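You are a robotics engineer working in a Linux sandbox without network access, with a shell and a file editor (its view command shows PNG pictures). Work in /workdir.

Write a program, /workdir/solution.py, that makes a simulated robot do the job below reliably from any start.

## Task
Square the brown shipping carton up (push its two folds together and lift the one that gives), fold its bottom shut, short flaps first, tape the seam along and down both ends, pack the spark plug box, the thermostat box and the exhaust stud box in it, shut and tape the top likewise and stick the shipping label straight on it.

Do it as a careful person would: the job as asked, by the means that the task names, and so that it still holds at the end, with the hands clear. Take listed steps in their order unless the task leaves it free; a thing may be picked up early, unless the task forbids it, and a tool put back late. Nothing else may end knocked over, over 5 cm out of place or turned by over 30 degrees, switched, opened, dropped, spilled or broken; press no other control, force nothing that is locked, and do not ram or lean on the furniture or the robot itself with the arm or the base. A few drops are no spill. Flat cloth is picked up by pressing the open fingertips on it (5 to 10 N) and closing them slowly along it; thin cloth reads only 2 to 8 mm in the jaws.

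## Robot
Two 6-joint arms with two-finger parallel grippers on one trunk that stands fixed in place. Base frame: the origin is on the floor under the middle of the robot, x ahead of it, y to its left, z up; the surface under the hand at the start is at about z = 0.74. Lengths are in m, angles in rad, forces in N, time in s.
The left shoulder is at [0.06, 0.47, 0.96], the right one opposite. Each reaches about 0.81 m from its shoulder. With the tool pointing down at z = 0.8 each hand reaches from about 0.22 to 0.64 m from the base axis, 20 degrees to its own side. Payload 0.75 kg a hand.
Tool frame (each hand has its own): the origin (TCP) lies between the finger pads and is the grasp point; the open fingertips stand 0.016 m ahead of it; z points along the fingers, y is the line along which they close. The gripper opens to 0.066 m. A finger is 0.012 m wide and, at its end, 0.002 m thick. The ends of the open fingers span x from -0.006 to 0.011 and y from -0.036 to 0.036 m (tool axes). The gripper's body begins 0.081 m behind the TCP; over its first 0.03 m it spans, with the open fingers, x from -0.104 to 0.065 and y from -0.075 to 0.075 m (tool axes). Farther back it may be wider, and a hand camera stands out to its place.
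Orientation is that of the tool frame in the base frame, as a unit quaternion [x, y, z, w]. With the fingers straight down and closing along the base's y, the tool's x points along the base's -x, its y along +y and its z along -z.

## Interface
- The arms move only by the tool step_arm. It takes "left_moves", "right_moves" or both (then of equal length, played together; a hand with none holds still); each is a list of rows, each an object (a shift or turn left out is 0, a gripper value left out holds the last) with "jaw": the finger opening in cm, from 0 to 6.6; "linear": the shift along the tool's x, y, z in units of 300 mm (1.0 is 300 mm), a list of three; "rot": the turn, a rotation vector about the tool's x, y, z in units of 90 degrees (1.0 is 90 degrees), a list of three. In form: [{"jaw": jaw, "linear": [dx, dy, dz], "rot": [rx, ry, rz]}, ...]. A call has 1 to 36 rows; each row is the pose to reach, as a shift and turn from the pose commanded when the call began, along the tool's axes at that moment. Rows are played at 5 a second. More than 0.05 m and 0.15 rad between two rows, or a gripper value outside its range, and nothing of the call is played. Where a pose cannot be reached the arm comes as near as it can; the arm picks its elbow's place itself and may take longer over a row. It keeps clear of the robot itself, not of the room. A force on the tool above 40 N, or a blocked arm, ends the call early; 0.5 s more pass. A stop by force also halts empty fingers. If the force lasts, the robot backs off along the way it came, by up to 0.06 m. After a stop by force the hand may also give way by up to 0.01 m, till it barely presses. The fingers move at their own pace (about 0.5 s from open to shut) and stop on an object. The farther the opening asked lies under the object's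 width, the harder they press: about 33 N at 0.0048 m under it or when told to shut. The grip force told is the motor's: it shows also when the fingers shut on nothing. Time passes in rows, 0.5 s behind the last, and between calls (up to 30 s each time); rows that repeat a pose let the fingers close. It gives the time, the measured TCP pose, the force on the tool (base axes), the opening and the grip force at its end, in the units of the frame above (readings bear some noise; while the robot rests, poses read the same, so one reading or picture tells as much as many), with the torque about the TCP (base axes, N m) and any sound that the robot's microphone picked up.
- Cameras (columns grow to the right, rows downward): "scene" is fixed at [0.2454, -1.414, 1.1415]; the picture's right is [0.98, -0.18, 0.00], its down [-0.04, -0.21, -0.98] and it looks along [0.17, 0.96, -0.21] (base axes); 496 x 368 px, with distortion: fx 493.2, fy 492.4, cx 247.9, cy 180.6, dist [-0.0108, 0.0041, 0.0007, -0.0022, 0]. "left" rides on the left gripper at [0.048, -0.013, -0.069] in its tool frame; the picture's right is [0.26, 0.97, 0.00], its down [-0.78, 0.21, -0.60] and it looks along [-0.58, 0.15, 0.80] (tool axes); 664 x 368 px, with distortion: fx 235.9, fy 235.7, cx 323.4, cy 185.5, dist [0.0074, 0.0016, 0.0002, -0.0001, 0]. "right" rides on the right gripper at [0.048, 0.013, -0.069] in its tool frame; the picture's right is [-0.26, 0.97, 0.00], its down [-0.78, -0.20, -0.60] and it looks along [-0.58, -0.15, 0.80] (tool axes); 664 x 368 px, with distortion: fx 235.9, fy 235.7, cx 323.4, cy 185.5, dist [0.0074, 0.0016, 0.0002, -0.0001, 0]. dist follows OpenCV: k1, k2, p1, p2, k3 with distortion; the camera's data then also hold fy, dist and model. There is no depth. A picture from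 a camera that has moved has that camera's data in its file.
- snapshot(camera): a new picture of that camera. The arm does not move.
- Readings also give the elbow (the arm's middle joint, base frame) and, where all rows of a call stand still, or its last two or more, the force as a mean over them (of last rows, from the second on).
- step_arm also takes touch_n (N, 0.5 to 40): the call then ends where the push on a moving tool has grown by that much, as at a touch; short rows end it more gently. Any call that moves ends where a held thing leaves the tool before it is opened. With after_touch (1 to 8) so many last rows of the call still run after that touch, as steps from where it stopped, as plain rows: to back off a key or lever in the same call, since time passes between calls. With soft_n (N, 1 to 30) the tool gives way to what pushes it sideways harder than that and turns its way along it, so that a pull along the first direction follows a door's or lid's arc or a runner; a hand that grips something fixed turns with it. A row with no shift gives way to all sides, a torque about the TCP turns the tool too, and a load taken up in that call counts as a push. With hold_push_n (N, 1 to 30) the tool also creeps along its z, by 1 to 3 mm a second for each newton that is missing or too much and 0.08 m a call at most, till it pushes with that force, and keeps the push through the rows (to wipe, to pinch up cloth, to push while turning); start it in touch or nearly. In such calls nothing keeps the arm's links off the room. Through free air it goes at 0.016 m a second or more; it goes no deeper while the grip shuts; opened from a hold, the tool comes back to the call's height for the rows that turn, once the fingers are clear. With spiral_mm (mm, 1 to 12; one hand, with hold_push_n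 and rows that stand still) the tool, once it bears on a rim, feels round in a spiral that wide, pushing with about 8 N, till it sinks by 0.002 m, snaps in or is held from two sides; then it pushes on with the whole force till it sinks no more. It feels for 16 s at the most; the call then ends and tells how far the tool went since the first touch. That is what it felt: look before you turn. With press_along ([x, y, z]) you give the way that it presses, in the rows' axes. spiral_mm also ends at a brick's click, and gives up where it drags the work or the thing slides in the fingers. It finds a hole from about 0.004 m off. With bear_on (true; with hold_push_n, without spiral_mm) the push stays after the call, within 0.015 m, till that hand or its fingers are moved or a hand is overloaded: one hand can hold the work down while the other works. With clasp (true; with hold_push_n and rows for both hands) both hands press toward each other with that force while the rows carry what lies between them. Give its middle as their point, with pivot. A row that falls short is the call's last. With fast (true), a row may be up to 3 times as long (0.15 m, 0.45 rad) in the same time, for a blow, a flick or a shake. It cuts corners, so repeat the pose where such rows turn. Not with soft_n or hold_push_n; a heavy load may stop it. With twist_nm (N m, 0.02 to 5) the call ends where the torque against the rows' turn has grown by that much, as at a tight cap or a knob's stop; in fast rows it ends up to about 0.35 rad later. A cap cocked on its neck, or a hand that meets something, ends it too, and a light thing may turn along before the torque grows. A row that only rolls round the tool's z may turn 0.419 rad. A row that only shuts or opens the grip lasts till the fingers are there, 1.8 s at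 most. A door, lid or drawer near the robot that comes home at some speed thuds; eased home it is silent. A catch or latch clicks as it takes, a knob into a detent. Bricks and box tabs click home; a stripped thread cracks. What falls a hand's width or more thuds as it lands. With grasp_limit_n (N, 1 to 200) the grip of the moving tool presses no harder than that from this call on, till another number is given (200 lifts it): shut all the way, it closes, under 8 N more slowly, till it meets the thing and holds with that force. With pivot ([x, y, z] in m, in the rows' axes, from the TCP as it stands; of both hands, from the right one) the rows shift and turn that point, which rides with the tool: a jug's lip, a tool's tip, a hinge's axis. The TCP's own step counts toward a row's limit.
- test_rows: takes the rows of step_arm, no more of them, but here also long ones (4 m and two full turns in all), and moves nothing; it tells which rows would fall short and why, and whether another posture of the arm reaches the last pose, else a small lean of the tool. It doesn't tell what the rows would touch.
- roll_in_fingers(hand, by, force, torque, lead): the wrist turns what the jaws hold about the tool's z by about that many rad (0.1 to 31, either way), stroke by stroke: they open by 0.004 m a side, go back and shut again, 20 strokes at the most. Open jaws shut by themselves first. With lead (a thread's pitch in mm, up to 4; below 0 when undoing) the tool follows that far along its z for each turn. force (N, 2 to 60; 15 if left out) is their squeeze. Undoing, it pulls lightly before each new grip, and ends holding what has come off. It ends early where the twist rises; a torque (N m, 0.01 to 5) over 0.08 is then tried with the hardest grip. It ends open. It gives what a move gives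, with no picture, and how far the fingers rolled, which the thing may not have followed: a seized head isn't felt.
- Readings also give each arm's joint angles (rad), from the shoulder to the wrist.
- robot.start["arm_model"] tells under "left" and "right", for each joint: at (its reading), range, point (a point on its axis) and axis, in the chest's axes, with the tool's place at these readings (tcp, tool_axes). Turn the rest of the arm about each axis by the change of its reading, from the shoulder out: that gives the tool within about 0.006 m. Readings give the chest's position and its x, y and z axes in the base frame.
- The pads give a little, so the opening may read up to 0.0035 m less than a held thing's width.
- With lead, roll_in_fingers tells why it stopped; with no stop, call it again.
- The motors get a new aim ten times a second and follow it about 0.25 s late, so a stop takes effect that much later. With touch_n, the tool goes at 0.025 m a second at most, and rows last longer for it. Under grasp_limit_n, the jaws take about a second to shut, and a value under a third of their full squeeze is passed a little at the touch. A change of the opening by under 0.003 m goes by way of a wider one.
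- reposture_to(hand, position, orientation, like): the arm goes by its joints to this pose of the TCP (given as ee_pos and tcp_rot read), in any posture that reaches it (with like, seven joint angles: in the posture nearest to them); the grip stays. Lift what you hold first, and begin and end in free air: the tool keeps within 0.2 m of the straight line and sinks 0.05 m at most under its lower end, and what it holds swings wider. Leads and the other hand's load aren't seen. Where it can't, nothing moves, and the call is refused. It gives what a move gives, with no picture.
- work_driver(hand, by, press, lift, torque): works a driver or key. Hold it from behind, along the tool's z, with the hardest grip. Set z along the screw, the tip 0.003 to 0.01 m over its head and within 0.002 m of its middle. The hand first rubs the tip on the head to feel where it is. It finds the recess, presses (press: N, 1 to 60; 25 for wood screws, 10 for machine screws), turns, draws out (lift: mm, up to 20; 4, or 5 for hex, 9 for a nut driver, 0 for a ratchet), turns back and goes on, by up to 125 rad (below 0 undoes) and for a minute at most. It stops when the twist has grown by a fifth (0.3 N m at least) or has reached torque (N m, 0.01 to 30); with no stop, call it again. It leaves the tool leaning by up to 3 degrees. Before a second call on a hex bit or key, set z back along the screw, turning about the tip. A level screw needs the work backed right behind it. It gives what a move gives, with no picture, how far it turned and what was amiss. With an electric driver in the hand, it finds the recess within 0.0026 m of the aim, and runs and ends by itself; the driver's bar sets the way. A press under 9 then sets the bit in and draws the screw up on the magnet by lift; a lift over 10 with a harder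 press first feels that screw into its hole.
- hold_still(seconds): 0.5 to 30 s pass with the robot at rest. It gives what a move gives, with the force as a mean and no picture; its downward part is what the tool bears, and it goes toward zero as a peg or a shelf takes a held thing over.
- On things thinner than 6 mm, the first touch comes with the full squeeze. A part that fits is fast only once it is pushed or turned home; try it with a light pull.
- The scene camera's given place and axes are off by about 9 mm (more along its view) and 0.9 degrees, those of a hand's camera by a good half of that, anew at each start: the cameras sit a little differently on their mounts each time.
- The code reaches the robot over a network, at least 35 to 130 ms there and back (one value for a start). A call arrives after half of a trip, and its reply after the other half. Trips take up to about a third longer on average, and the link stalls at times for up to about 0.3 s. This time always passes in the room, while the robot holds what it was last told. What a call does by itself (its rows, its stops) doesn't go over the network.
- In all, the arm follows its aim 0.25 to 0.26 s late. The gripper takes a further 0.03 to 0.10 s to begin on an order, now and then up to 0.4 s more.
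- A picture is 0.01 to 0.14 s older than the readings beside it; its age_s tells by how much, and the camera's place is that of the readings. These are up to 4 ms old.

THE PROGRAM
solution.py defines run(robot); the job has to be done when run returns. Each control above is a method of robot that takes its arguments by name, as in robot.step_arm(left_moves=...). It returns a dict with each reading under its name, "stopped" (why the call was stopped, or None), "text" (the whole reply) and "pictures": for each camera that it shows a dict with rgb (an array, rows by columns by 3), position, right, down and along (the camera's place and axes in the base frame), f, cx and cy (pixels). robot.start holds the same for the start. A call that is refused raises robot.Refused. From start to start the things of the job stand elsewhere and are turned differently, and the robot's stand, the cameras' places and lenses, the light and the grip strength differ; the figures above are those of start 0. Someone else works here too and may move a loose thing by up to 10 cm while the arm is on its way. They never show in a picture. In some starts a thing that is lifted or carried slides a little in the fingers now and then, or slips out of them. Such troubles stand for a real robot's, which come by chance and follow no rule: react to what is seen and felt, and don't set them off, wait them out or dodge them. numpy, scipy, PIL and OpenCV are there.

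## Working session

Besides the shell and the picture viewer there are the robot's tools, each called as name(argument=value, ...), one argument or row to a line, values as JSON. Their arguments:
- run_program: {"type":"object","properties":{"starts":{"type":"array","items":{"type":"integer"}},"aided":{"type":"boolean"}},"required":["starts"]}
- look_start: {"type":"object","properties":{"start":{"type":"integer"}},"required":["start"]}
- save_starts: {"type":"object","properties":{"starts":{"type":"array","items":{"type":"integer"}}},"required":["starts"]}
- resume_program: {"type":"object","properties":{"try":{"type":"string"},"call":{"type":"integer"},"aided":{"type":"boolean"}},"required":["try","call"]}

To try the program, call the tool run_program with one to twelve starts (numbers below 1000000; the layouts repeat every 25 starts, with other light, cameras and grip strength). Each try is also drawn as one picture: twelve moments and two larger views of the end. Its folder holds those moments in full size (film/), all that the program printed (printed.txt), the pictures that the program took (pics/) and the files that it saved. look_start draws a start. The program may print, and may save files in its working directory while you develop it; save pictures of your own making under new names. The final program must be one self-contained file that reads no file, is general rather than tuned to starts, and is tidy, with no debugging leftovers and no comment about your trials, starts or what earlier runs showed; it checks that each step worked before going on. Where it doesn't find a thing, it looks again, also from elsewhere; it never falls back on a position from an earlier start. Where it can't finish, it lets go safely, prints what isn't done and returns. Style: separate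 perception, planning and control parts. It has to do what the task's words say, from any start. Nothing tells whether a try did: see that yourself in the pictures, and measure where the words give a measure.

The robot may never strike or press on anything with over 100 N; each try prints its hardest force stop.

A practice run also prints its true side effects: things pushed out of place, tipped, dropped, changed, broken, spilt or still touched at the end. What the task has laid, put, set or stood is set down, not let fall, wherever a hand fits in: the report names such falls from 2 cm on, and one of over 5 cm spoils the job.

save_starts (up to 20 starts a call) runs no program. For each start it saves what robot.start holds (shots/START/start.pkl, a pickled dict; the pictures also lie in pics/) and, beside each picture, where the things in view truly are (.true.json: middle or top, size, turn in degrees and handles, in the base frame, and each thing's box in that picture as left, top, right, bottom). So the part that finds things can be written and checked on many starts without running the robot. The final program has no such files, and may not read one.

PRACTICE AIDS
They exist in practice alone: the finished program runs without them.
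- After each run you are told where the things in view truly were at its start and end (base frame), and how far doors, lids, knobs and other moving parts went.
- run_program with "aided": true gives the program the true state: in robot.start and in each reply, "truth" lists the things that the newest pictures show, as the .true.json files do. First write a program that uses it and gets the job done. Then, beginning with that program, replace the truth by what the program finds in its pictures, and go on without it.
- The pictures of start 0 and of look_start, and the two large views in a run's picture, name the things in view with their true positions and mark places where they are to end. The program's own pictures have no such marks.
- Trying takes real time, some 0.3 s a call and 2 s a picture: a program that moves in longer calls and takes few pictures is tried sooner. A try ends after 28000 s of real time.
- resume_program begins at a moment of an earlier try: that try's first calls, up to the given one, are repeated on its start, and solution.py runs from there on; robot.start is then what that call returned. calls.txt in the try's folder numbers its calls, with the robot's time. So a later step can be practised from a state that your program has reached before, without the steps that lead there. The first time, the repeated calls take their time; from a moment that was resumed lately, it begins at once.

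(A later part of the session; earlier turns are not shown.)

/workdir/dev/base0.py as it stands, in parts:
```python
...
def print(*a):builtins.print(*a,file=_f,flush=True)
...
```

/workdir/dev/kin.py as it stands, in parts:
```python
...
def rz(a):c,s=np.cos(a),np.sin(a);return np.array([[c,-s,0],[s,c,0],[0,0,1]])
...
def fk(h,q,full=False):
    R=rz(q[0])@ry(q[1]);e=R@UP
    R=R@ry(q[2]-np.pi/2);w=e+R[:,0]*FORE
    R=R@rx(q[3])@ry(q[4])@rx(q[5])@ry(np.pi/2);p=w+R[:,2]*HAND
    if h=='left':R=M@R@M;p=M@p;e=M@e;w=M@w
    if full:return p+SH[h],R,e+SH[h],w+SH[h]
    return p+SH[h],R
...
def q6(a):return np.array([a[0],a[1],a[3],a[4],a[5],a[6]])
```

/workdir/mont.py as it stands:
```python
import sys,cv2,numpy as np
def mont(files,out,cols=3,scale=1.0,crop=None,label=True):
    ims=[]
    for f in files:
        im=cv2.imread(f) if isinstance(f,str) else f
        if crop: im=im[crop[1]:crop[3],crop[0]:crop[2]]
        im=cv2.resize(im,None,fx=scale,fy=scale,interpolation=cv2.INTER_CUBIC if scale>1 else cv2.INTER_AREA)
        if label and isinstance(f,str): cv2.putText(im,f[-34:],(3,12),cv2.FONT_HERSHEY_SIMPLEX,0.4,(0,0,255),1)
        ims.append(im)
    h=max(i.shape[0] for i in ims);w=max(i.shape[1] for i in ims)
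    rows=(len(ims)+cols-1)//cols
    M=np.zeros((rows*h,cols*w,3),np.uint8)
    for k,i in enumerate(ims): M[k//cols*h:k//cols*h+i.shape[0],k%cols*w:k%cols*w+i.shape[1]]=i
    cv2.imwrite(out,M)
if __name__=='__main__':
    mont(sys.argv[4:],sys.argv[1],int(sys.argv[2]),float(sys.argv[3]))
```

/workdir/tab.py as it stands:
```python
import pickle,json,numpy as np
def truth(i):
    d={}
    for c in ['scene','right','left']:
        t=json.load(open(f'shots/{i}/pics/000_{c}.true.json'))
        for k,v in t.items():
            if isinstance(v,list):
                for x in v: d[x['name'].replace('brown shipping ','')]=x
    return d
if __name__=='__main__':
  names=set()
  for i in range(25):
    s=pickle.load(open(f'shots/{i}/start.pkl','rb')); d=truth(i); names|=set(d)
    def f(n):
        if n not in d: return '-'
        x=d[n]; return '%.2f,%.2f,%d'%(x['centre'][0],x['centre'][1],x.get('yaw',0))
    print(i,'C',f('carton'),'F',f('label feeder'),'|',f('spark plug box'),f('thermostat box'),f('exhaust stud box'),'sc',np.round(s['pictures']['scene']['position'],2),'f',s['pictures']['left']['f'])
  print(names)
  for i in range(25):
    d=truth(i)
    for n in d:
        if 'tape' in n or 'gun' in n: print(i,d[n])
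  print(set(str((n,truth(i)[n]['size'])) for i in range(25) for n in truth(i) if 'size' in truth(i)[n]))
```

run_program(
  starts=[16,20,7],
  aided=true,
)

```text
start 16: the program ran to its end; ended at 172 s after 111 calls; force stops 0; side effects: none; picture: runs/004_start16/film.png
truly, at the start (base frame, m): brown shipping carton middle [0.392, -0.138, 0.742], turned -95.0 degrees; spark plug box middle [0.397, 0.224, 0.76], turned 12.0 degrees; brown shipping carton inside top [0.347, -0.135, 0.818], turned -95.0 degrees; thermostat box middle [0.303, 0.083, 0.76], turned 145.0 degrees; exhaust stud box middle [0.446, 0.014, 0.755], turned 71.0 degrees; shipping label middle [0.533, 0.13, 0.815], turned -90.0 degrees; brown shipping carton left bottom flap middle [0.31, -0.096, 0.748], turned to 0.0 degrees (shut 90.0, open 0.0); brown shipping carton front bottom flap middle [0.303, -0.131, 0.742], turned to 0.0 degrees (shut 90.0, open 0.0); brown shipping carton left wall middle [0.395, -0.103, 0.748], turned to 2.0 degrees (shut 90.0, open 0.0); brown shipping carton back bottom flap middle [0.291, -0.28, 0.751], turned to 0.0 degrees (shut 90.0, open 0.0); brown shipping carton back wall middle [0.38, -0.288, 0.751], turned to 178.0 degrees (shut 90.0, open 0.0); brown shipping carton left top flap middle [0.479, -0.11, 0.748], turned to 0.0 degrees (shut 90.0, open 0.0); brown shipping carton front top flap middle [0.48, -0.146, 0.742], turned to 0.0 degrees (shut 90.0, open 0.0); brown shipping carton back top flap middle [0.468, -0.295, 0.751], turned to 0.0 degrees (shut 90.0, open 0.0); label feeder middle [0.566, 0.13, 0.777], turned -90.0 degrees
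truly, at the end (base frame, m): brown shipping carton middle [0.392, -0.138, 0.742], turned -95.0 degrees; spark plug box middle [0.397, 0.224, 0.76], turned 12.0 degrees; brown shipping carton inside top [0.347, -0.135, 0.818], turned -95.0 degrees; thermostat box middle [0.303, 0.083, 0.76], turned 145.0 degrees; exhaust stud box middle [0.446, 0.014, 0.755], turned 71.0 degrees; shipping label middle [0.533, 0.13, 0.815], turned -90.0 degrees; brown shipping carton back bottom flap middle [0.291, -0.28, 0.751], turned to 0.0 degrees (shut 90.0, open 0.0); brown shipping carton front bottom flap middle [0.303, -0.131, 0.742], turned to 0.0 degrees (shut 90.0, open 0.0); brown shipping carton back wall middle [0.38, -0.288, 0.751], turned to 178.0 degrees (shut 90.0, open 0.0); brown shipping carton left bottom flap middle [0.31, -0.096, 0.748], turned to 0.0 degrees (shut 90.0, open 0.0); brown shipping carton left wall middle [0.395, -0.103, 0.748], turned to 2.0 degrees (shut 90.0, open 0.0); brown shipping carton back top flap middle [0.468, -0.295, 0.751], turned to 0.0 degrees (shut 90.0, open 0.0); brown shipping carton front top flap middle [0.48, -0.146, 0.742], turned to 0.0 degrees (shut 90.0, open 0.0); brown shipping carton left top flap middle [0.479, -0.11, 0.748], turned to 0.0 degrees (shut 90.0, open 0.0); red tape gun middle [0.404, -0.536, 0.769], turned 10.0 degrees
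truly, parts that move: brown shipping carton left bottom flap turns from 90 (shut) to 0 (open) degrees: 0 at the start, 0 to 0 on the way, 0 at the end; brown shipping carton front bottom flap turns from 90 (shut) to 0 (open) degrees: 0 at the start, 0 to 0 on the way, 0 at the end; brown shipping carton left wall turns from 90 (shut) to 0 (open) degrees: 2 at the start, 2 to 2 on the way, 2 at the end; brown shipping carton back bottom flap turns from 90 (shut) to 0 (open) degrees: 0 at the start, 0 to 0 on the way, 0 at the end; brown shipping carton back wall turns from 90 (shut) to 0 (open) degrees: 178 at the start, 178 to 178 on the way, 178 at the end; brown shipping carton left top flap turns from 90 (shut) to 0 (open) degrees: 0 at the start, 0 to 0 on the way, 0 at the end; brown shipping carton front top flap turns from 90 (shut) to 0 (open) degrees: 0 at the start, 0 to 0 on the way, 0 at the end; brown shipping carton back top flap turns from 90 (shut) to 0 (open) degrees: 0 at the start, 0 to 0 on the way, 0 at the end

start 20: the program ran to its end; ended at 167 s after 111 calls; force stops 0; side effects: none; picture: runs/004_start20/film.png
truly, at the start (base frame, m): brown shipping carton middle [0.39, -0.125, 0.742], turned -90.0 degrees; spark plug box middle [0.383, 0.033, 0.76], turned -97.0 degrees; brown shipping carton inside top [0.345, -0.125, 0.818], turned -90.0 degrees; thermostat box middle [0.308, 0.229, 0.76], turned 28.0 degrees; exhaust stud box middle [0.393, 0.16, 0.755], turned -167.0 degrees; shipping label middle [0.533, 0.13, 0.815], turned -90.0 degrees; brown shipping carton left wall middle [0.39, -0.09, 0.748], turned to 2.0 degrees (shut 90.0, open 0.0); brown shipping carton back wall middle [0.39, -0.275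, 0.751], turned to 178.0 degrees (shut 90.0, open 0.0); brown shipping carton front bottom flap middle [0.301, -0.125, 0.742], turned to 0.0 degrees (shut 90.0, open 0.0); brown shipping carton left bottom flap middle [0.305, -0.09, 0.748], turned to 0.0 degrees (shut 90.0, open 0.0); brown shipping carton front top flap middle [0.479, -0.125, 0.742], turned to 0.0 degrees (shut 90.0, open 0.0); brown shipping carton back bottom flap middle [0.301, -0.275, 0.751], turned to 0.0 degrees (shut 90.0, open 0.0); brown shipping carton left top flap middle [0.475, -0.09, 0.748], turned to 0.0 degrees (shut 90.0, open 0.0); brown shipping carton back top flap middle [0.479, -0.275, 0.751], turned to 0.0 degrees (shut 90.0, open 0.0); label feeder middle [0.566, 0.13, 0.777], turned -90.0 degrees; leaflet middle [0.759, -0.25, 0.873], turned -90.0 degrees
truly, at the end (base frame, m): brown shipping carton middle [0.39, -0.125, 0.742], turned -90.0 degrees; spark plug box middle [0.383, 0.033, 0.76], turned -97.0 degrees; brown shipping carton inside top [0.345, -0.125, 0.818], turned -90.0 degrees; thermostat box middle [0.308, 0.229, 0.76], turned 28.0 degrees; exhaust stud box middle [0.393, 0.16, 0.755], turned -167.0 degrees; shipping label middle [0.533, 0.13, 0.815], turned -90.0 degrees; brown shipping carton back bottom flap middle [0.301, -0.275, 0.751], turned to 0.0 degrees (shut 90.0, open 0.0); brown shipping carton back wall middle [0.39, -0.275, 0.751], turned to 178.0 degrees (shut 90.0, open 0.0); brown shipping carton back top flap middle [0.479, -0.275, 0.751], turned to 0.0 degrees (shut 90.0, open 0.0); brown shipping carton front bottom flap middle [0.301, -0.125, 0.742], turned to 0.0 degrees (shut 90.0, open 0.0); brown shipping carton left bottom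 flap middle [0.305, -0.09, 0.748], turned to 0.0 degrees (shut 90.0, open 0.0); brown shipping carton left wall middle [0.39, -0.09, 0.748], turned to 2.0 degrees (shut 90.0, open 0.0); red tape gun middle [0.404, -0.536, 0.769], turned 10.0 degrees; brown shipping carton front top flap middle [0.479, -0.125, 0.742], turned to 0.0 degrees (shut 90.0, open 0.0); brown shipping carton left top flap middle [0.475, -0.09, 0.748], turned to 0.0 degrees (shut 90.0, open 0.0)
truly, parts that move: brown shipping carton left wall turns from 90 (shut) to 0 (open) degrees: 2 at the start, 2 to 2 on the way, 2 at the end; brown shipping carton back wall turns from 90 (shut) to 0 (open) degrees: 178 at the start, 178 to 178 on the way, 178 at the end; brown shipping carton front bottom flap turns from 90 (shut) to 0 (open) degrees: 0 at the start, 0 to 0 on the way, 0 at the end; brown shipping carton left bottom flap turns from 90 (shut) to 0 (open) degrees: 0 at the start, 0 to 0 on the way, 0 at the end; brown shipping carton front top flap turns from 90 (shut) to 0 (open) degrees: 0 at the start, 0 to 0 on the way, 0 at the end; brown shipping carton back bottom flap turns from 90 (shut) to 0 (open) degrees: 0 at the start, 0 to 0 on the way, 0 at the end; brown shipping carton left top flap turns from 90 (shut) to 0 (open) degrees: 0 at the start, 0 to 0 on the way, 0 at the end; brown shipping carton back top flap turns from 90 (shut) to 0 (open) degrees: 0 at the start, 0 to 0 on the way, 0 at the end

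start 7: the program ran to its end; ended at 172 s after 111 calls; force stops 0; side effects: none; picture: runs/004_start7/film.png
truly, at the start (base frame, m): brown shipping carton middle [0.382, -0.135, 0.742], turned -87.0 degrees; spark plug box middle [0.347, 0.096, 0.76], turned -70.0 degrees; brown shipping carton inside top [0.338, -0.138, 0.818], turned -87.0 degrees; thermostat box middle [0.418, 0.202, 0.76], turned 133.0 degrees; exhaust stud box middle [0.591, -0.047, 0.755], turned -95.0 degrees; shipping label middle [0.529, 0.14, 0.815], turned -89.0 degrees; brown shipping carton left bottom flap middle [0.295, -0.105, 0.748], turned to 0.0 degrees (shut 90.0, open 0.0); brown shipping carton front bottom flap middle [0.293, -0.14, 0.742], turned to 0.0 degrees (shut 90.0, open 0.0); brown shipping carton left wall middle [0.38, -0.1, 0.748], turned to 2.0 degrees (shut 90.0, open 0.0); label feeder middle [0.562, 0.141, 0.777], turned -89.0 degrees; brown shipping carton back bottom flap middle [0.301, -0.29, 0.751], turned to 0.0 degrees (shut 90.0, open 0.0); brown shipping carton back wall middle [0.39, -0.285, 0.751], turned to 178.0 degrees (shut 90.0, open 0.0); brown shipping carton left top flap middle [0.465, -0.096, 0.748], turned to 0.0 degrees (shut 90.0, open 0.0); brown shipping carton front top flap middle [0.471, -0.131, 0.742], turned to 0.0 degrees (shut 90.0, open 0.0); brown shipping carton back top flap middle [0.479, -0.28, 0.751], turned to 0.0 degrees (shut 90.0, open 0.0)
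truly, at the end (base frame, m): brown shipping carton middle [0.382, -0.135, 0.742], turned -87.0 degrees; spark plug box middle [0.347, 0.096, 0.76], turned -70.0 degrees; brown shipping carton inside top [0.338, -0.138, 0.818], turned -87.0 degrees; thermostat box middle [0.418, 0.202, 0.76], turned 133.0 degrees; exhaust stud box middle [0.591, -0.047, 0.755], turned -95.0 degrees; shipping label middle [0.529, 0.14, 0.815], turned -89.0 degrees; brown shipping carton back bottom flap middle [0.301, -0.29, 0.751], turned to 0.0 degrees (shut 90.0, open 0.0); brown shipping carton back wall middle [0.39, -0.285, 0.751], turned to 178.0 degrees (shut 90.0, open 0.0); brown shipping carton front bottom flap middle [0.293, -0.14, 0.742], turned to 0.0 degrees (shut 90.0, open 0.0); brown shipping carton left bottom flap middle [0.295, -0.105, 0.748], turned to 0.0 degrees (shut 90.0, open 0.0); brown shipping carton left wall middle [0.38, -0.1, 0.748], turned to 2.0 degrees (shut 90.0, open 0.0); brown shipping carton back top flap middle [0.479, -0.28, 0.751], turned to 0.0 degrees (shut 90.0, open 0.0); brown shipping carton front top flap middle [0.471, -0.131, 0.742], turned to 0.0 degrees (shut 90.0, open 0.0); brown shipping carton left top flap middle [0.465, -0.096, 0.748], turned to 0.0 degrees (shut 90.0, open 0.0); red tape gun middle [0.404, -0.536, 0.769], turned 10.0 degrees
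truly, parts that move: brown shipping carton left bottom flap turns from 90 (shut) to 0 (open) degrees: 0 at the start, 0 to 0 on the way, 0 at the end; brown shipping carton front bottom flap turns from 90 (shut) to 0 (open) degrees: 0 at the start, 0 to 0 on the way, 0 at the end; brown shipping carton left wall turns from 90 (shut) to 0 (open) degrees: 2 at the start, 2 to 2 on the way, 2 at the end; brown shipping carton back bottom flap turns from 90 (shut) to 0 (open) degrees: 0 at the start, 0 to 0 on the way, 0 at the end; brown shipping carton back wall turns from 90 (shut) to 0 (open) degrees: 178 at the start, 178 to 178 on the way, 178 at the end; brown shipping carton left top flap turns from 90 (shut) to 0 (open) degrees: 0 at the start, 0 to 0 on the way, 0 at the end; brown shipping carton front top flap turns from 90 (shut) to 0 (open) degrees: 0 at the start, 0 to 0 on the way, 0 at the end; brown shipping carton back top flap turns from 90 (shut) to 0 (open) degrees: 0 at the start, 0 to 0 on the way, 0 at the end
```

```bash
cd /workdir; df -h . | tail -1; cat > dev/an.py <<'E'
import sys,pickle,cv2,numpy as np
sys.path.insert(0,'/workdir');sys.path.insert(0,'/workdir/dev')
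from kin import *
from mont import mont
np.set_printoptions(precision=4,suppress=True,linewidth=200)
def truth(r):return {x['name'].replace('brown shipping ','').replace('carton ',''):x for x in r['truth']}
def camR(p):
    U,_,V=np.linalg.svd(np.c_[p['right'],p['down'],p['along']]);return U@V
def proj(p,P,pos=None,R=None):
    R=camR(p) if R is None else R;pos=p['position'] if pos is None else pos
    X=(np.atleast_2d(P)-pos)@R;z=np.maximum(X[:,2],1e-3);x=X[:,0]/z;y=X[:,1]/z;k1,k2,p1,p2,k3=p['dist'];r=np.minimum(x*x+y*y,6);g=1+k1*r+k2*r*r
    return np.c_[p['f']*(x*g+2*p1*x*y+p2*(r+2*x*x))+p['cx'],p['fy']*(y*g+p1*(r+2*y*y)+2*p2*x*y)+p['cy']]
def bgr(p):return np.ascontiguousarray(p['rgb'][:,:,::-1])
def draw(im,p,P,col=(0,0,255),closed=True,s=1,**k):
    cv2.polylines(im,[np.round(np.clip((proj(p,P,**k)+.5)*s-.5,-1e4,1e4)*16).astype(np.int32)],closed,col,1,cv2.LINE_AA,4)
def load(d):return pickle.load(open(f'/workdir/runs/{d}/log.pkl','rb'))
def flatpose(T):
    loc={'left wall':(-.035,0),'back wall':(.15,0),'left bottom flap':(-.035,-.085),'left top flap':(-.035,.085),'back top flap':(.15,.0885),'back bottom flap':(.15,-.0885),'front top flap':(0,.0885),'front bottom flap':(0,-.0885),'carton':(0,0)}
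    a=np.array([complex(*v) for k,v in loc.items() if k in T]);b=np.array([complex(*T[k]['centre'][:2]) for k in loc if k in T])
    yaw=np.angle(((b-b.mean())*np.conj(a-a.mean())).sum());c=b.mean()-a.mean()*np.exp(1j*yaw)
    return np.array([c.real,c.imag,0.74]),yaw
E
python3 -c "
from dev.an import *
ims=[]
for d in ['004_start20','004_start16']:
  L=load(d);c,yaw=flatpose(truth(L[0]['r']))
  P=np.array([[-.11,-.125,.007],[.04,-.125,.012],[.26,-.125,.012],[.26,.125,.012],[.04,.125,.012],[-.11,.125,.007]])@rz(yaw).T+c
  S=[e for e in L if e['kind']=='snap' and 'scene' not in e['r']['pictures']]
  for e in S[1:44:8]:
    (h,p),=e['r']['pictures'].items();im=bgr(p);draw(im,p,P);ims.append(im)
mont(ims,'v/a.png',3,0.9)
"
```

```text
/dev/vda        252G  1.7G   80G   2% /
```

View /workdir/v/a.png

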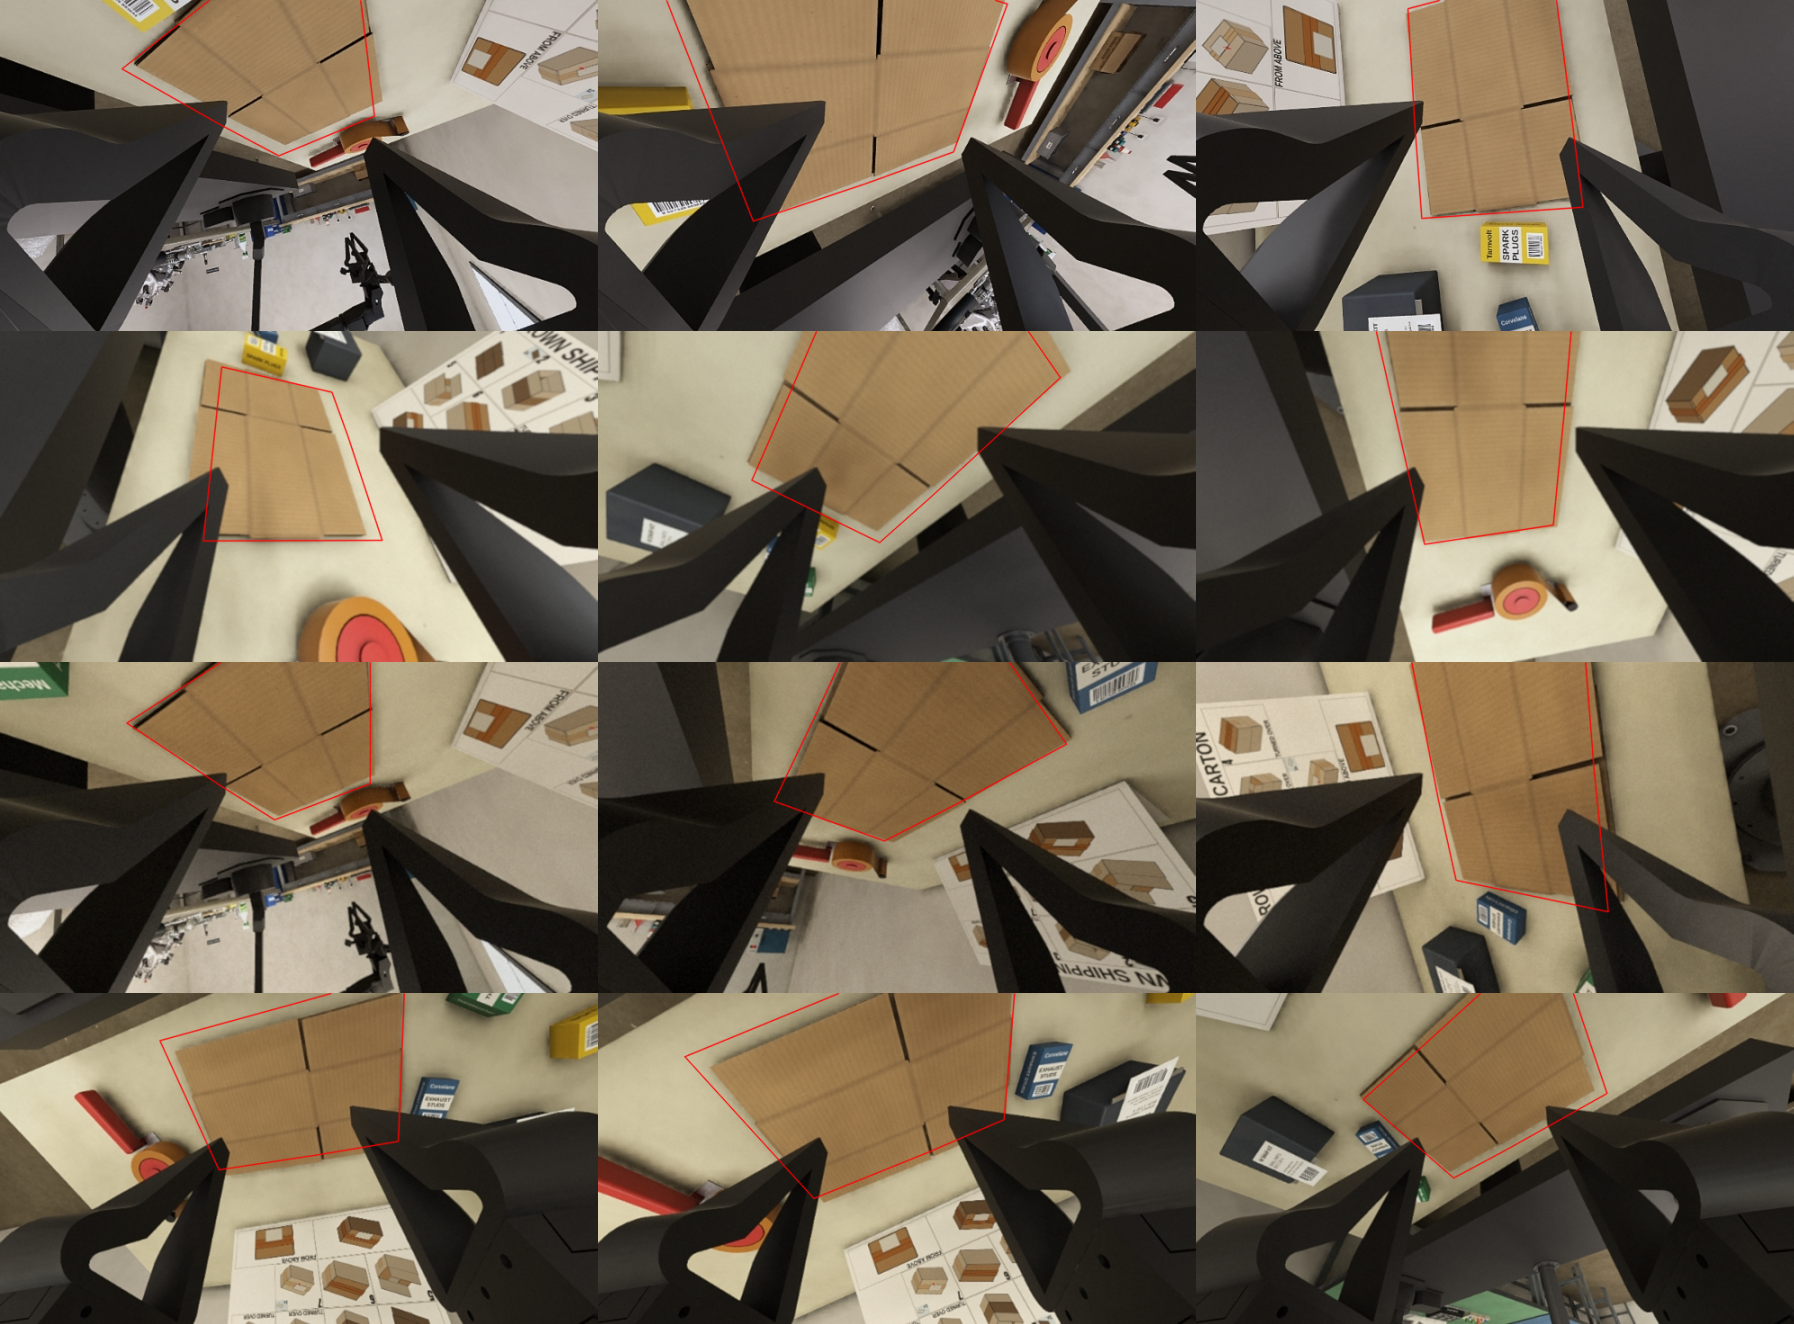

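```bash
cd /workdir; python3 -c "
from dev.an import *
import tab,collections
A=collections.defaultdict(list)
for i in range(25):
    T=tab.truth(i)
    if 'carton' not in T:continue
    c,y=flatpose(T)
    for n,x in T.items():
        if 'wall' in n or 'flap' in n:
            pass
    T={k.replace('carton ',''):v for k,v in T.items()};c,y=flatpose(T)
    for n,x in T.items():
        if 'pivot' in x:A[n].append(np.r_[rz(-y)@(x['centre']-c),rz(-y)@(x['pivot']-c)])
for n in A:print(n,len(A[n]),np.mean(A[n],0))
"
cat > dev/fit0.py <<'E'
from dev.an import *
from scipy.optimize import least_squares
from scipy.ndimage import map_coordinates
def outline(g):
    s1,s2,l1,l2=g
    zl=lambda u:0.007+(u+.11)/.15*.0052
    zb=.0122;S=[]
    for k in(1,-1):
        P=[(-.11,0,zl(-.11)),(-.11,k*.046,zl(-.11)),None,(-.11+s1,k*.05,zl(-.11)),(-.11+s1,k*l1,zl(-.11)),(.04-s1,k*l1,zb),(.04-s1,k*.055,zb),None,(.04+s2,k*.055,zb),(.04+s2,k*l2,zb),(.26-s2,k*l2,zb),(.26-s2,k*.054,zb),None,(.26,k*.05,zb),(.26,0,zb)]
        for a,b in zip(P,P[1:]):
            if a and b:S.append((a,b) if k>0 else (b,a))
    return np.array(S)
G0=np.array([.004,.002,.1228,.1265])
def samples(g):
    S=outline(g);S0=outline(G0);P=[];D=[];K=[]
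    for (a,b),(a0,b0) in zip(S,S0):
        n=max(2,int(np.linalg.norm(b0-a0)/.006));t=(np.arange(n)+.5)/n
        P.append(a+np.outer(t,b-a));D.append(np.tile((b-a)/np.linalg.norm(b-a),(n,1)));K+= [abs(a[0]-.04)<.01 and abs(b[0]-.04)<.01]*n
    return np.vstack(P),np.vstack(D),np.array(K)
def fitcam(p,c,yaw,g=G0,init=None):
    im=cv2.GaussianBlur(p['rgb'].astype(np.float32),(0,0),.6);P,D,K=samples(g);P=P@rz(yaw).T+c;D=D@rz(yaw).T
    pos,R=init or (p['position'],camR(p))
    u=proj(p,np.array([[a,b,.01] for a in np.linspace(-.07,.22,20) for b in np.linspace(-.09,.09,12)])@rz(yaw).T+c).astype(int)
    u=u[(u[:,0]>0)&(u[:,0]<663)&(u[:,1]>0)&(u[:,1]<367)];C=im[u[:,1],u[:,0]];C=C[C[:,0]>C[:,2]*1.3];ref=np.median(C,0)
    dist=np.linalg.norm(im-ref,axis=2)/np.linalg.norm(ref)
    dark=cv2.morphologyEx(((im[...,0]<ref[0]*.6)&(im[...,0]-im[...,2]<18)).astype(np.uint8),cv2.MORPH_OPEN,np.ones((7,7)));dark=cv2.dilate(dark,np.ones((7,7)))
    for w in(30,22,14,8,5,4,3):
        u=proj(p,P,pos,R);t=proj(p,P+D*1e-3,pos,R)-u;t/=np.linalg.norm(t,axis=1)[:,None];n=np.c_[t[:,1],-t[:,0]]
        o=np.arange(-w-3,w+3.1,.25);X=u[:,None]+n[:,None]*o[None,:,None]
        pr=np.minimum(map_coordinates(dist,[X[...,1],X[...,0]],order=1,mode='nearest'),.36)
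        sc=sum(pr[:,12+k:pr.shape[1]-12+k]-pr[:,12-k:pr.shape[1]-12-k] for k in ((2,4) if w<8 else (4,8,12)))/(2 if w<8 else 3)
        j=sc.argmax(1);m=u+n*o[12+j][:,None];mi=np.clip(m.astype(int),0,[663,367])
        ok=(sc.max(1)>.08)&(m[:,0]>3)&(m[:,0]<660)&(m[:,1]>3)&(m[:,1]<364)&(dark[mi[:,1],mi[:,0]]==0)&(~K|(w<=5))
        f=lambda x:((proj(p,P[ok],pos+x[:3],Rot.from_rotvec(x[3:]).as_matrix()@R)-m[ok])*n[ok]).sum(1)
        r=least_squares(lambda x:np.r_[f(x),x*np.r_[100,100,100,20,20,20]],np.zeros(6),loss='cauchy',f_scale=max(.5,w/6),x_scale=.01)
        pos=pos+r.x[:3];R=Rot.from_rotvec(r.x[3:]).as_matrix()@R
    e=f(np.zeros(6))
    return dict(pos=pos,R=R,ok=ok,m=m[ok],n=n[ok],mad=np.median(abs(e)),N=(abs(e)<1).sum(),e=e)
if __name__=='__main__':
    out={}
    for d in ['004_start20','004_start16','004_start7']:
        L=load(d);c,yaw=flatpose(truth(L[0]['r']));last=prev=None
        for e in L:
            if e['kind']=='step':prev=last;last=e['r'];continue
            (h,p),=e['r']['pictures'].items()
            if h=='scene' or last[h+'_gripper_width']<.06:continue
            f=fitcam(p,c,yaw);f.update(q=q6(last[h+'_joint angles']),qp=q6(prev[h+'_joint angles']),p={k:v for k,v in p.items() if k!='rgb'},c=c,yaw=yaw,F=last[h+'_wrist_force'],T=last[h+'_torque'],ee=last[h+'_ee_pos'],rot=last[h+'_tcp_rot'])
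            out.setdefault((d,h),[]).append(f)
            if d=='004_start20' and h=='left':print(h,f['N'],round(f['mad'],2),np.round(f['q'],2),np.round((f['pos']-p['position'])*1e3,1),np.round(np.degrees(Rot.from_matrix(f['R']@camR(p).T).as_rotvec()),1))
    pickle.dump(out,open('v/cal.pkl','wb'))
E
python3 -m dev.fit0
```

```text
left bottom flap 21 [-0.0351 -0.085   0.008  -0.0351 -0.0467  0.008 ]
front bottom flap 21 [ 0.0001 -0.0889  0.002  -0.     -0.0506  0.002 ]
left wall 21 [-0.0351 -0.      0.008   0.04   -0.      0.009 ]
back bottom flap 21 [ 0.15   -0.0888  0.011   0.1501 -0.0506  0.011 ]
back wall 21 [ 0.1499 -0.      0.011   0.2599 -0.      0.009 ]
right bottom flap 13 [ 0.1852 -0.085   0.004   0.1852 -0.0468  0.004 ]
left top flap 21 [-0.0351  0.0848  0.008  -0.0349  0.0468  0.008 ]
front top flap 21 [0.0001 0.0889 0.002  0.     0.0508 0.002 ]
back top flap 19 [0.15   0.0889 0.011  0.15   0.0507 0.011 ]
right wall 9 [ 0.1854  0.      0.004   0.1101 -0.0001  0.003 ]
left 140 0.19 [ 0.78  0.3   1.97  1.41  0.65 -0.93] [10.8  3.7  5.5] [-2.8 -1.8 -1.6]
left 176 0.23 [ 0.7   0.6   1.25  0.64  0.98 -1.92] [3.4 5.3 2.3] [-2.4  0.2 -3.2]
left 190 0.24 [ 1.09  0.67  0.68 -0.12  1.44 -1.31] [ 8.9 11.4 -6.8] [ 0.   2.5 -4.6]
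left 182 0.3 [ 0.9   0.55  1.46 -2.41 -0.46 -0.46] [12.1 11.6  3.7] [-2.  -3.1  0.3]
left 171 0.23 [ 0.93  0.55  1.44 -2.75 -0.49  0.65] [11.1  7.   3.6] [-1.9 -2.3 -1.2]
left 151 0.24 [ 1.27  0.8   0.99 -0.54  0.93 -1.16] [ 8.2 10.5 -3.3] [ 2.4  1.2 -1.7]
left 177 0.22 [ 0.71  0.38  1.68  1.07  0.91 -0.08] [9.4 6.6 5.7] [-3.1 -1.7 -2. ]
left 147 0.15 [ 1.02  0.48  1.38  0.28  0.81 -0.23] [9.3 8.7 1.2] [-0.8  0.8 -3.3]
left 68 0.31 [ 1.12  0.82  0.91 -0.16  0.86 -2.14] [-43.5  42.7 -70.6] [-9.7 -2.4  2.9]
left 132 0.22 [ 0.84  0.87  0.84  0.48  0.98 -2.61] [-1.7  9.6 -1.6] [-1.3 -0.4 -3.1]
left 152 0.22 [ 1.13  0.51  1.36 -0.01  0.82 -0.1 ] [6.7 8.  1. ] [ 0.4  0.8 -3.1]
left 150 0.22 [ 1.33  0.55  1.35 -0.68  0.84 -0.73] [ 7.5 10.5 -3.4] [ 2.7  1.  -1. ]
left 170 0.22 [ 0.98  0.34  1.75  0.29  0.46 -1.12] [5.3 6.1 1.3] [ 0.3  0.4 -2.5]
left 180 0.23 [ 0.89  0.73  0.83  0.26  1.25 -1.33] [ 1.9  8.4 -0.6] [-1.6  0.9 -3.7]
left 146 0.24 [ 1.19  0.83  0.75 -0.2   1.23 -0.72] [7.2 9.4 0.6] [ 1.   2.4 -3.4]
left 160 0.25 [ 1.21  0.62  1.   -0.14  1.22 -0.1 ] [6.9 8.3 1.3] [ 0.7  1.6 -3.6]
left 166 0.24 [ 0.92  0.81  0.78  0.22  1.14 -1.85] [ 3.   8.9 -0.2] [-0.6  1.  -3.8]
left 136 0.31 [0.96 0.48 1.28 0.49 0.76 1.86] [12.  15.2 -0.9] [-1.  -0.2 -3.3]
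left 78 0.24 [ 1.35  0.66  1.26 -0.67  0.62  2.68] [ -6.2  19.4 -81.7] [  2.8 -13.1  -0.2]
left 178 0.22 [ 0.86  0.46  1.32 -2.84 -0.96  1.74] [9.7 0.6 0.5] [-3.6 -1.5 -2.2]
left 179 0.23 [ 1.08  0.48  1.08 -2.89 -1.1  -2.09] [11.3  5.6  4.3] [-3.5 -1.7 -2.6]
left 151 0.19 [ 1.22  0.82  0.63 -0.07  1.33  0.7 ] [ 8.9 11.3  3.4] [ 0.5  1.2 -4.1]
```

```bash
cd /workdir; cat > dev/cal1.py <<'E'
from dev.an import *
from scipy.optimize import least_squares
O=pickle.load(open('v/cal.pkl','rb'))
def grav(h,q):
    def U(q):
        p,R,e,w=fk(h,q,True);return 9.81*(0.8*(e[2]*.6)+0.75*(e[2]*.45+w[2]*.55)+0.75*(w+R[:,2]*.1-R[:,0]*.015)[2])
    return np.array([-(U(q+1e-4*d)-U(q))/1e-4 for d in np.eye(6)])
for mode in ['off','off+bl','off+g','all']:
  print(mode)
  for (d,h),F in O.items():
    F=[f for f in F if f['N']>115]
    for f in F:
        p,R=fk(h,f['q']);p=np.array(f['ee']);R=Rot.from_quat(f['rot']).as_matrix();f['cp']=R.T@(f['p']['position']-p);f['cR']=R.T@camR(f['p']);f['g']=grav(h,f['q'])
    cp=np.mean([f['cp'] for f in F],0);cR=Rot.from_matrix([f['cR'] for f in F]).mean().as_matrix()
    if mode=='off':print('   mount std',np.std([f['cp'] for f in F],0),np.std([fk(h,f['q'])[0]-f['ee'] for f in F],0),np.mean([fk(h,f['q'])[0]-f['ee'] for f in F],0))
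    def res(x):
        o=[]
        for f in F:
            dq=x[:6].copy()
            if mode in('off+bl','all'):dq+=x[12:18]*np.sign(f['q']-f['qp'])
            if mode in('off+g','all'):dq+=x[18:24]*f['g']
            p,R=fk(h,f['q']+dq)
            pc=p+R@(cp+x[6:9]);Rc=R@Rot.from_rotvec(x[9:12]).as_matrix()@cR
            t=f['R'].T@(f['c']-f['pos'])
            o.append(np.r_[(pc+Rc@t-f['c'])*1e3,np.degrees(Rot.from_matrix(Rc@f['R'].T).as_rotvec())*3])
        return np.array(o)
    r=least_squares(lambda x:np.r_[res(x).ravel(),x*10],np.zeros(24),loss='soft_l1');x=r.x
    e=res(x)
    print(d,h,len(F),'rms',np.round(e.std(0)/[1,1,1,3,3,3],2),'dq',np.round(np.degrees(x[:6]),1),'cam',np.round(x[6:9]*1e3,1),np.round(np.degrees(x[9:12]),1),*([np.round(np.degrees(x[12:18]),2)] if mode in('off+bl','all') else []),*([np.round(np.degrees(x[18:]),2)] if mode in('off+g','all') else []))
E
python3 -m dev.cal1
```

```text
off
   mount std [0.0006 0.0007 0.0004] [0.0004 0.0003 0.0004] [ 0.0001 -0.0001 -0.0004]
004_start20 left 20 rms [0.84 0.64 1.02 0.26 0.28 0.29] dq [-1.3 -0.4  0.2  2.7  1.8 -2.6] cam [-1.3  0.   1.4] [-0.  -0.5  2.6]
   mount std [0.0009 0.0007 0.0004] [0.0003 0.0002 0.0003] [ 0.0001  0.     -0.0002]
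004_start20 right 16 rms [0.77 0.69 1.22 0.31 0.71 0.36] dq [-0.8  0.6 -0.5  2.2  0.4 -1.6] cam [-5.  -5.8  5.1] [ 0.3 -0.7 -1.6]
   mount std [0.0005 0.0006 0.0003] [0.0004 0.0002 0.0004] [ 0.0001 -0.0001 -0.0002]
004_start16 left 21 rms [1.1  0.86 1.05 0.26 0.4  0.23] dq [-0.6 -0.1 -0.1  1.6  0.5 -2.1] cam [ 1.2 -1.   2.7] [-0.  -0.1  2.1]
   mount std [0.0008 0.001  0.0004] [0.0002 0.0001 0.0003] [-0.0001  0.0001 -0.0002]
004_start16 right 21 rms [1.03 1.05 1.93 0.44 0.6  0.24] dq [-0.9  1.1 -1.2  1.2  2.3 -0.2] cam [  5.4   4.  -10.3] [-0.   0.3 -0.2]
   mount std [0.0008 0.0007 0.0003] [0.0004 0.0002 0.0006] [ 0.     -0.0001 -0.0002]
004_start7 left 20 rms [0.84 0.95 0.95 0.2  0.44 0.26] dq [-1.2  0.2 -0.4  0.9  3.6 -0.1] cam [-0.9  2.6  3.1] [-0.6 -0.6  0.1]
   mount std [0.0011 0.0009 0.0005] [0.0002 0.0003 0.0003] [ 0.      0.     -0.0002]
004_start7 right 21 rms [0.84 1.12 1.65 0.42 0.59 0.25] dq [ 0.3  0.7 -0.6 -0.8  0.8  0.7] cam [-1.8  2.5 -0.1] [ 0.5 -0.2  0.7]
off+bl
004_start20 left 20 rms [0.82 0.56 1.04 0.26 0.28 0.27] dq [-1.3 -0.4  0.1  2.7  1.8 -2.6] cam [-1.3  0.   1. ] [-0.  -0.5  2.6] [-0.02  0.01 -0.01 -0.01 -0.04 -0.07]
004_start20 right 16 rms [0.81 0.64 1.12 0.31 0.69 0.33] dq [-0.8  0.6 -0.6  2.2  0.5 -1.6] cam [-4.9 -5.9  5.4] [ 0.2 -0.7 -1.6] [ 0.01  0.06  0.1  -0.04  0.06 -0.08]
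004_start16 left 21 rms [0.77 0.81 0.99 0.25 0.36 0.23] dq [-0.6 -0.2  0.   1.6  0.5 -2.1] cam [ 1.  -1.1  3.1] [-0.  -0.2  2.1] [0.04 0.04 0.06 0.14 0.04 0.01]
004_start16 right 21 rms [0.92 0.91 1.54 0.44 0.64 0.23] dq [-0.9  1.2 -1.3  1.1  2.4 -0.1] cam [  5.7   3.9 -10.3] [ 0.   0.3 -0.2] [-0.03 -0.09  0.06  0.04  0.05  0.1 ]
004_start7 left 20 rms [0.82 0.72 0.86 0.19 0.45 0.22] dq [-1.2  0.1 -0.4  0.9  3.6 -0.1] cam [-0.7  2.7  3.3] [-0.6 -0.6  0.1] [-0.01 -0.07 -0.09 -0.1  -0.03 -0.13]
004_start7 right 21 rms [0.82 0.95 1.61 0.44 0.6  0.25] dq [ 0.3  0.7 -0.6 -0.8  0.7  0.7] cam [-1.6  2.5 -0. ] [ 0.6 -0.2  0.7] [-0.04 -0.04 -0.03 -0.01 -0.05 -0.09]
off+g
004_start20 left 20 rms [0.78 0.73 1.02 0.27 0.28 0.24] dq [-1.3  0.1 -0.9  2.7  1.8 -2.6] cam [-1.1  0.1 -0.2] [-0.  -0.5  2.6] [ 0.   -0.05  0.28 -0.55 -0.75 -1.69]
004_start20 right 16 rms [0.78 0.69 1.2  0.3  0.72 0.37] dq [-0.8  0.6 -0.6  2.2  0.4 -1.6] cam [-5.  -5.8  5.2] [ 0.3 -0.7 -1.5] [ 0.   -0.    0.02  0.11  0.03  0.  ]
004_start16 left 21 rms [1.09 0.86 1.03 0.28 0.36 0.2 ] dq [-0.6  0.1 -0.9  1.5  0.5 -2.1] cam [ 1.6 -0.9  1.6] [-0.  -0.1  2.1] [-0.   -0.01  0.23 -0.4  -0.48 -3.28]
004_start16 right 21 rms [0.74 0.76 1.51 0.49 0.65 0.22] dq [-0.9  1.8 -1.5  1.2  2.4 -0.2] cam [  6.1   3.7 -11.3] [-0.   0.3 -0.2] [-0.   -0.1   0.01 -1.12 -0.33  0.98]
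004_start7 left 20 rms [0.77 0.82 0.9  0.22 0.35 0.26] dq [-1.2  0.8 -0.1  0.9  3.6 -0.1] cam [-0.5  2.5  0.7] [-0.5 -0.6  0.1] [ 0.   -0.04 -0.15 -0.79 -0.43 -2.08]
004_start7 right 21 rms [0.73 1.14 1.3  0.42 0.63 0.25] dq [ 0.3  1.1 -0.8 -0.9  0.7  0.7] cam [-1.6  2.1 -0.5] [ 0.5 -0.2  0.7] [ 0.   -0.08  0.05 -0.39 -0.35 -1.33]
all
004_start20 left 20 rms [0.77 0.65 1.04 0.26 0.28 0.24] dq [-1.3  0.3 -0.9  2.7  1.8 -2.6] cam [-1.1  0.1 -0.5] [-0.  -0.5  2.6] [-0.03  0.01 -0.03 -0.   -0.03 -0.03] [ 0.   -0.06  0.27 -0.47 -0.75 -1.74]
004_start20 right 16 rms [0.86 0.62 1.14 0.3  0.67 0.35] dq [-0.8  0.5 -1.1  2.2  0.4 -1.5] cam [-5.1 -5.7  5.3] [ 0.2 -0.7 -1.5] [-0.02  0.11  0.16 -0.07  0.09 -0.1 ] [ 0.    0.01  0.19 -0.17 -0.19  0.51]
004_start16 left 21 rms [0.67 0.87 0.99 0.26 0.32 0.2 ] dq [-0.6  0.1 -0.5  1.6  0.5 -2.1] cam [ 1.3 -1.   1.5] [-0.  -0.1  2.1] [0.03 0.04 0.06 0.16 0.04 0.06] [ 0.   -0.01  0.14 -0.53 -0.56 -3.07]
004_start16 right 21 rms [0.77 0.73 1.38 0.47 0.66 0.2 ] dq [-0.9  1.8 -1.8  1.1  2.4 -0.2] cam [  6.    3.5 -11.7] [-0.   0.3 -0.2] [-0.   -0.01  0.08  0.01  0.05  0.14] [-0.   -0.08  0.11 -1.22 -0.57  0.77]
004_start7 left 20 rms [0.79 0.63 0.84 0.22 0.36 0.23] dq [-1.2  0.8 -0.3  0.9  3.6 -0.1] cam [-0.5  2.6  1.3] [-0.5 -0.6  0.1] [ 0.   -0.05 -0.07 -0.08 -0.02 -0.05] [ 0.   -0.04 -0.07 -0.74 -0.45 -2.04]
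004_start7 right 21 rms [0.69 1.04 1.28 0.42 0.62 0.25] dq [ 0.3  1.3 -0.8 -0.9  0.7  0.7] cam [-1.6  2.1 -0.7] [ 0.5 -0.2  0.7] [-0.04  0.08 -0.04 -0.01 -0.02 -0.04] [ 0.   -0.12  0.06 -0.47 -0.42 -0.61]
```

```bash
cd /workdir; python3 mont.py v/c.png 4 0.9 $(for i in 12 13 14 15 16 17 18 19 21 22 23 24; do echo shots/$i/pics/000_scene.png; done)
cat > dev/cal2.py <<'E'
from dev.fit0 import *
O=pickle.load(open('v/cal.pkl','rb'))
import collections
S=outline(G0);idx=np.concatenate([[i]*max(2,int(np.linalg.norm(b-a)/.006)) for i,(a,b) in enumerate(S)])
P0,D0,K=samples(G0);N0=np.c_[D0[:,1],-D0[:,0],0*D0[:,0]]
for (d,h),F in O.items():
    F=[f for f in F if f['N']>115]
    cp=np.mean([Rot.from_quat(f['rot']).as_matrix().T@(f['p']['position']-f['ee']) for f in F],0);cR=Rot.from_matrix([Rot.from_quat(f['rot']).as_matrix().T@camR(f['p']) for f in F]).mean().as_matrix()
    def res(x):
        o=[]
        for f in F:
            p,R=fk(h,f['q']+np.r_[x[:5],0]);pc=p+R@(cp+x[6:9]);Rc=R@Rot.from_rotvec(x[9:12]).as_matrix()@cR
            P=(P0+N0*x[12:][idx][:,None]+[0,0,x[5]])@rz(f['yaw']).T+f['c']
            o.append(((proj(f['p'],P[f['ok']],pc,Rc)-f['m'])*f['n']).sum(1))
        return np.concatenate(o)
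    r=least_squares(lambda x:np.r_[res(x),x*30],np.zeros(28),loss='soft_l1',f_scale=.5,x_scale=.01)
    r=least_squares(lambda x:np.r_[res(x),x*30],r.x,loss='cauchy',f_scale=.5,x_scale=.01);x=r.x
    print(d,h,np.median(abs(res(x))).round(2),np.round(np.degrees(x[:5]),1),np.round(x[5:9]*1e3,1),np.round(x[12:]*1e3,1),cp,Rot.from_matrix(cR).as_rotvec())
E
python3 -m dev.cal2
```

```text
004_start20 left 0.31 [-0.9 -0.5  0.2  2.6  1.8] [ 1.3  0.2  1.  -4. ] [-0.  -0.7  2.8 -1.9  3.6  3.2 -2.  -3.   0.1 -0.6 -6.  -1.4  3.  -5.9 -2.3 -2.6] [ 0.0475 -0.0129 -0.0693] [-0.5436 -0.4187  1.2644]
004_start20 right 0.31 [-0.9  0.  -0.   2.3  0.1] [-0.4 -4.6 -6.1  6.1] [-2.1 -1.4 -0.5  0.   0.6 -0.5  1.4 -0.9 -2.9 -1.5  0.3  0.2  0.6  0.   1.4 -1.1] [ 0.0479  0.0127 -0.0703] [-0.4486 -0.5828  1.7601]
004_start16 left 0.44 [-0.6 -0.7  0.1  1.5  0.5] [3.9 1.6 0.6 1.3] [ 0.3 -0.6 -2.5 -2.1  3.5 -2.7 -2.2 -3.3  0.2 -0.6  0.5 -1.1  2.3  0.6 -0.2 -2.4] [ 0.0482 -0.0128 -0.0699] [-0.5442 -0.418   1.2638]
004_start16 right 0.29 [-0.2  0.   0.1  1.2  2. ] [-1.9  6.7  4.3 -9.8] [-2.4 -2.7  8.4  0.8  0.1  8.   1.8 -0.5 -2.8 -2.8 -8.4  0.8  0.2 -8.5  1.5 -0.2] [ 0.0474  0.0127 -0.0702] [-0.4494 -0.5823  1.7574]
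004_start7 left 0.34 [-0.4 -0.3  0.2  1.   3.6] [ 3.1 -0.1  0.5 -2. ] [ -0.9  -1.3  10.5  -0.9   2.3  10.   -1.1  -3.1  -0.5  -0.9 -11.5  -0.7   2.2 -12.2  -2.5  -2.9] [ 0.0477 -0.0131 -0.0696] [-0.5437 -0.4187  1.2653]
004_start7 right 0.31 [-0.1  0.   0.3 -0.7  0.4] [-1.5 -0.8  0.4 -1.6] [-0.7 -0.7  0.7 -1.9  2.7  0.4 -1.1 -3.8 -0.2 -0.8 -1.4 -2.1  3.2 -1.6 -1.8 -3.9] [ 0.0479  0.0132 -0.0705] [-0.4483 -0.5826  1.7602]
```

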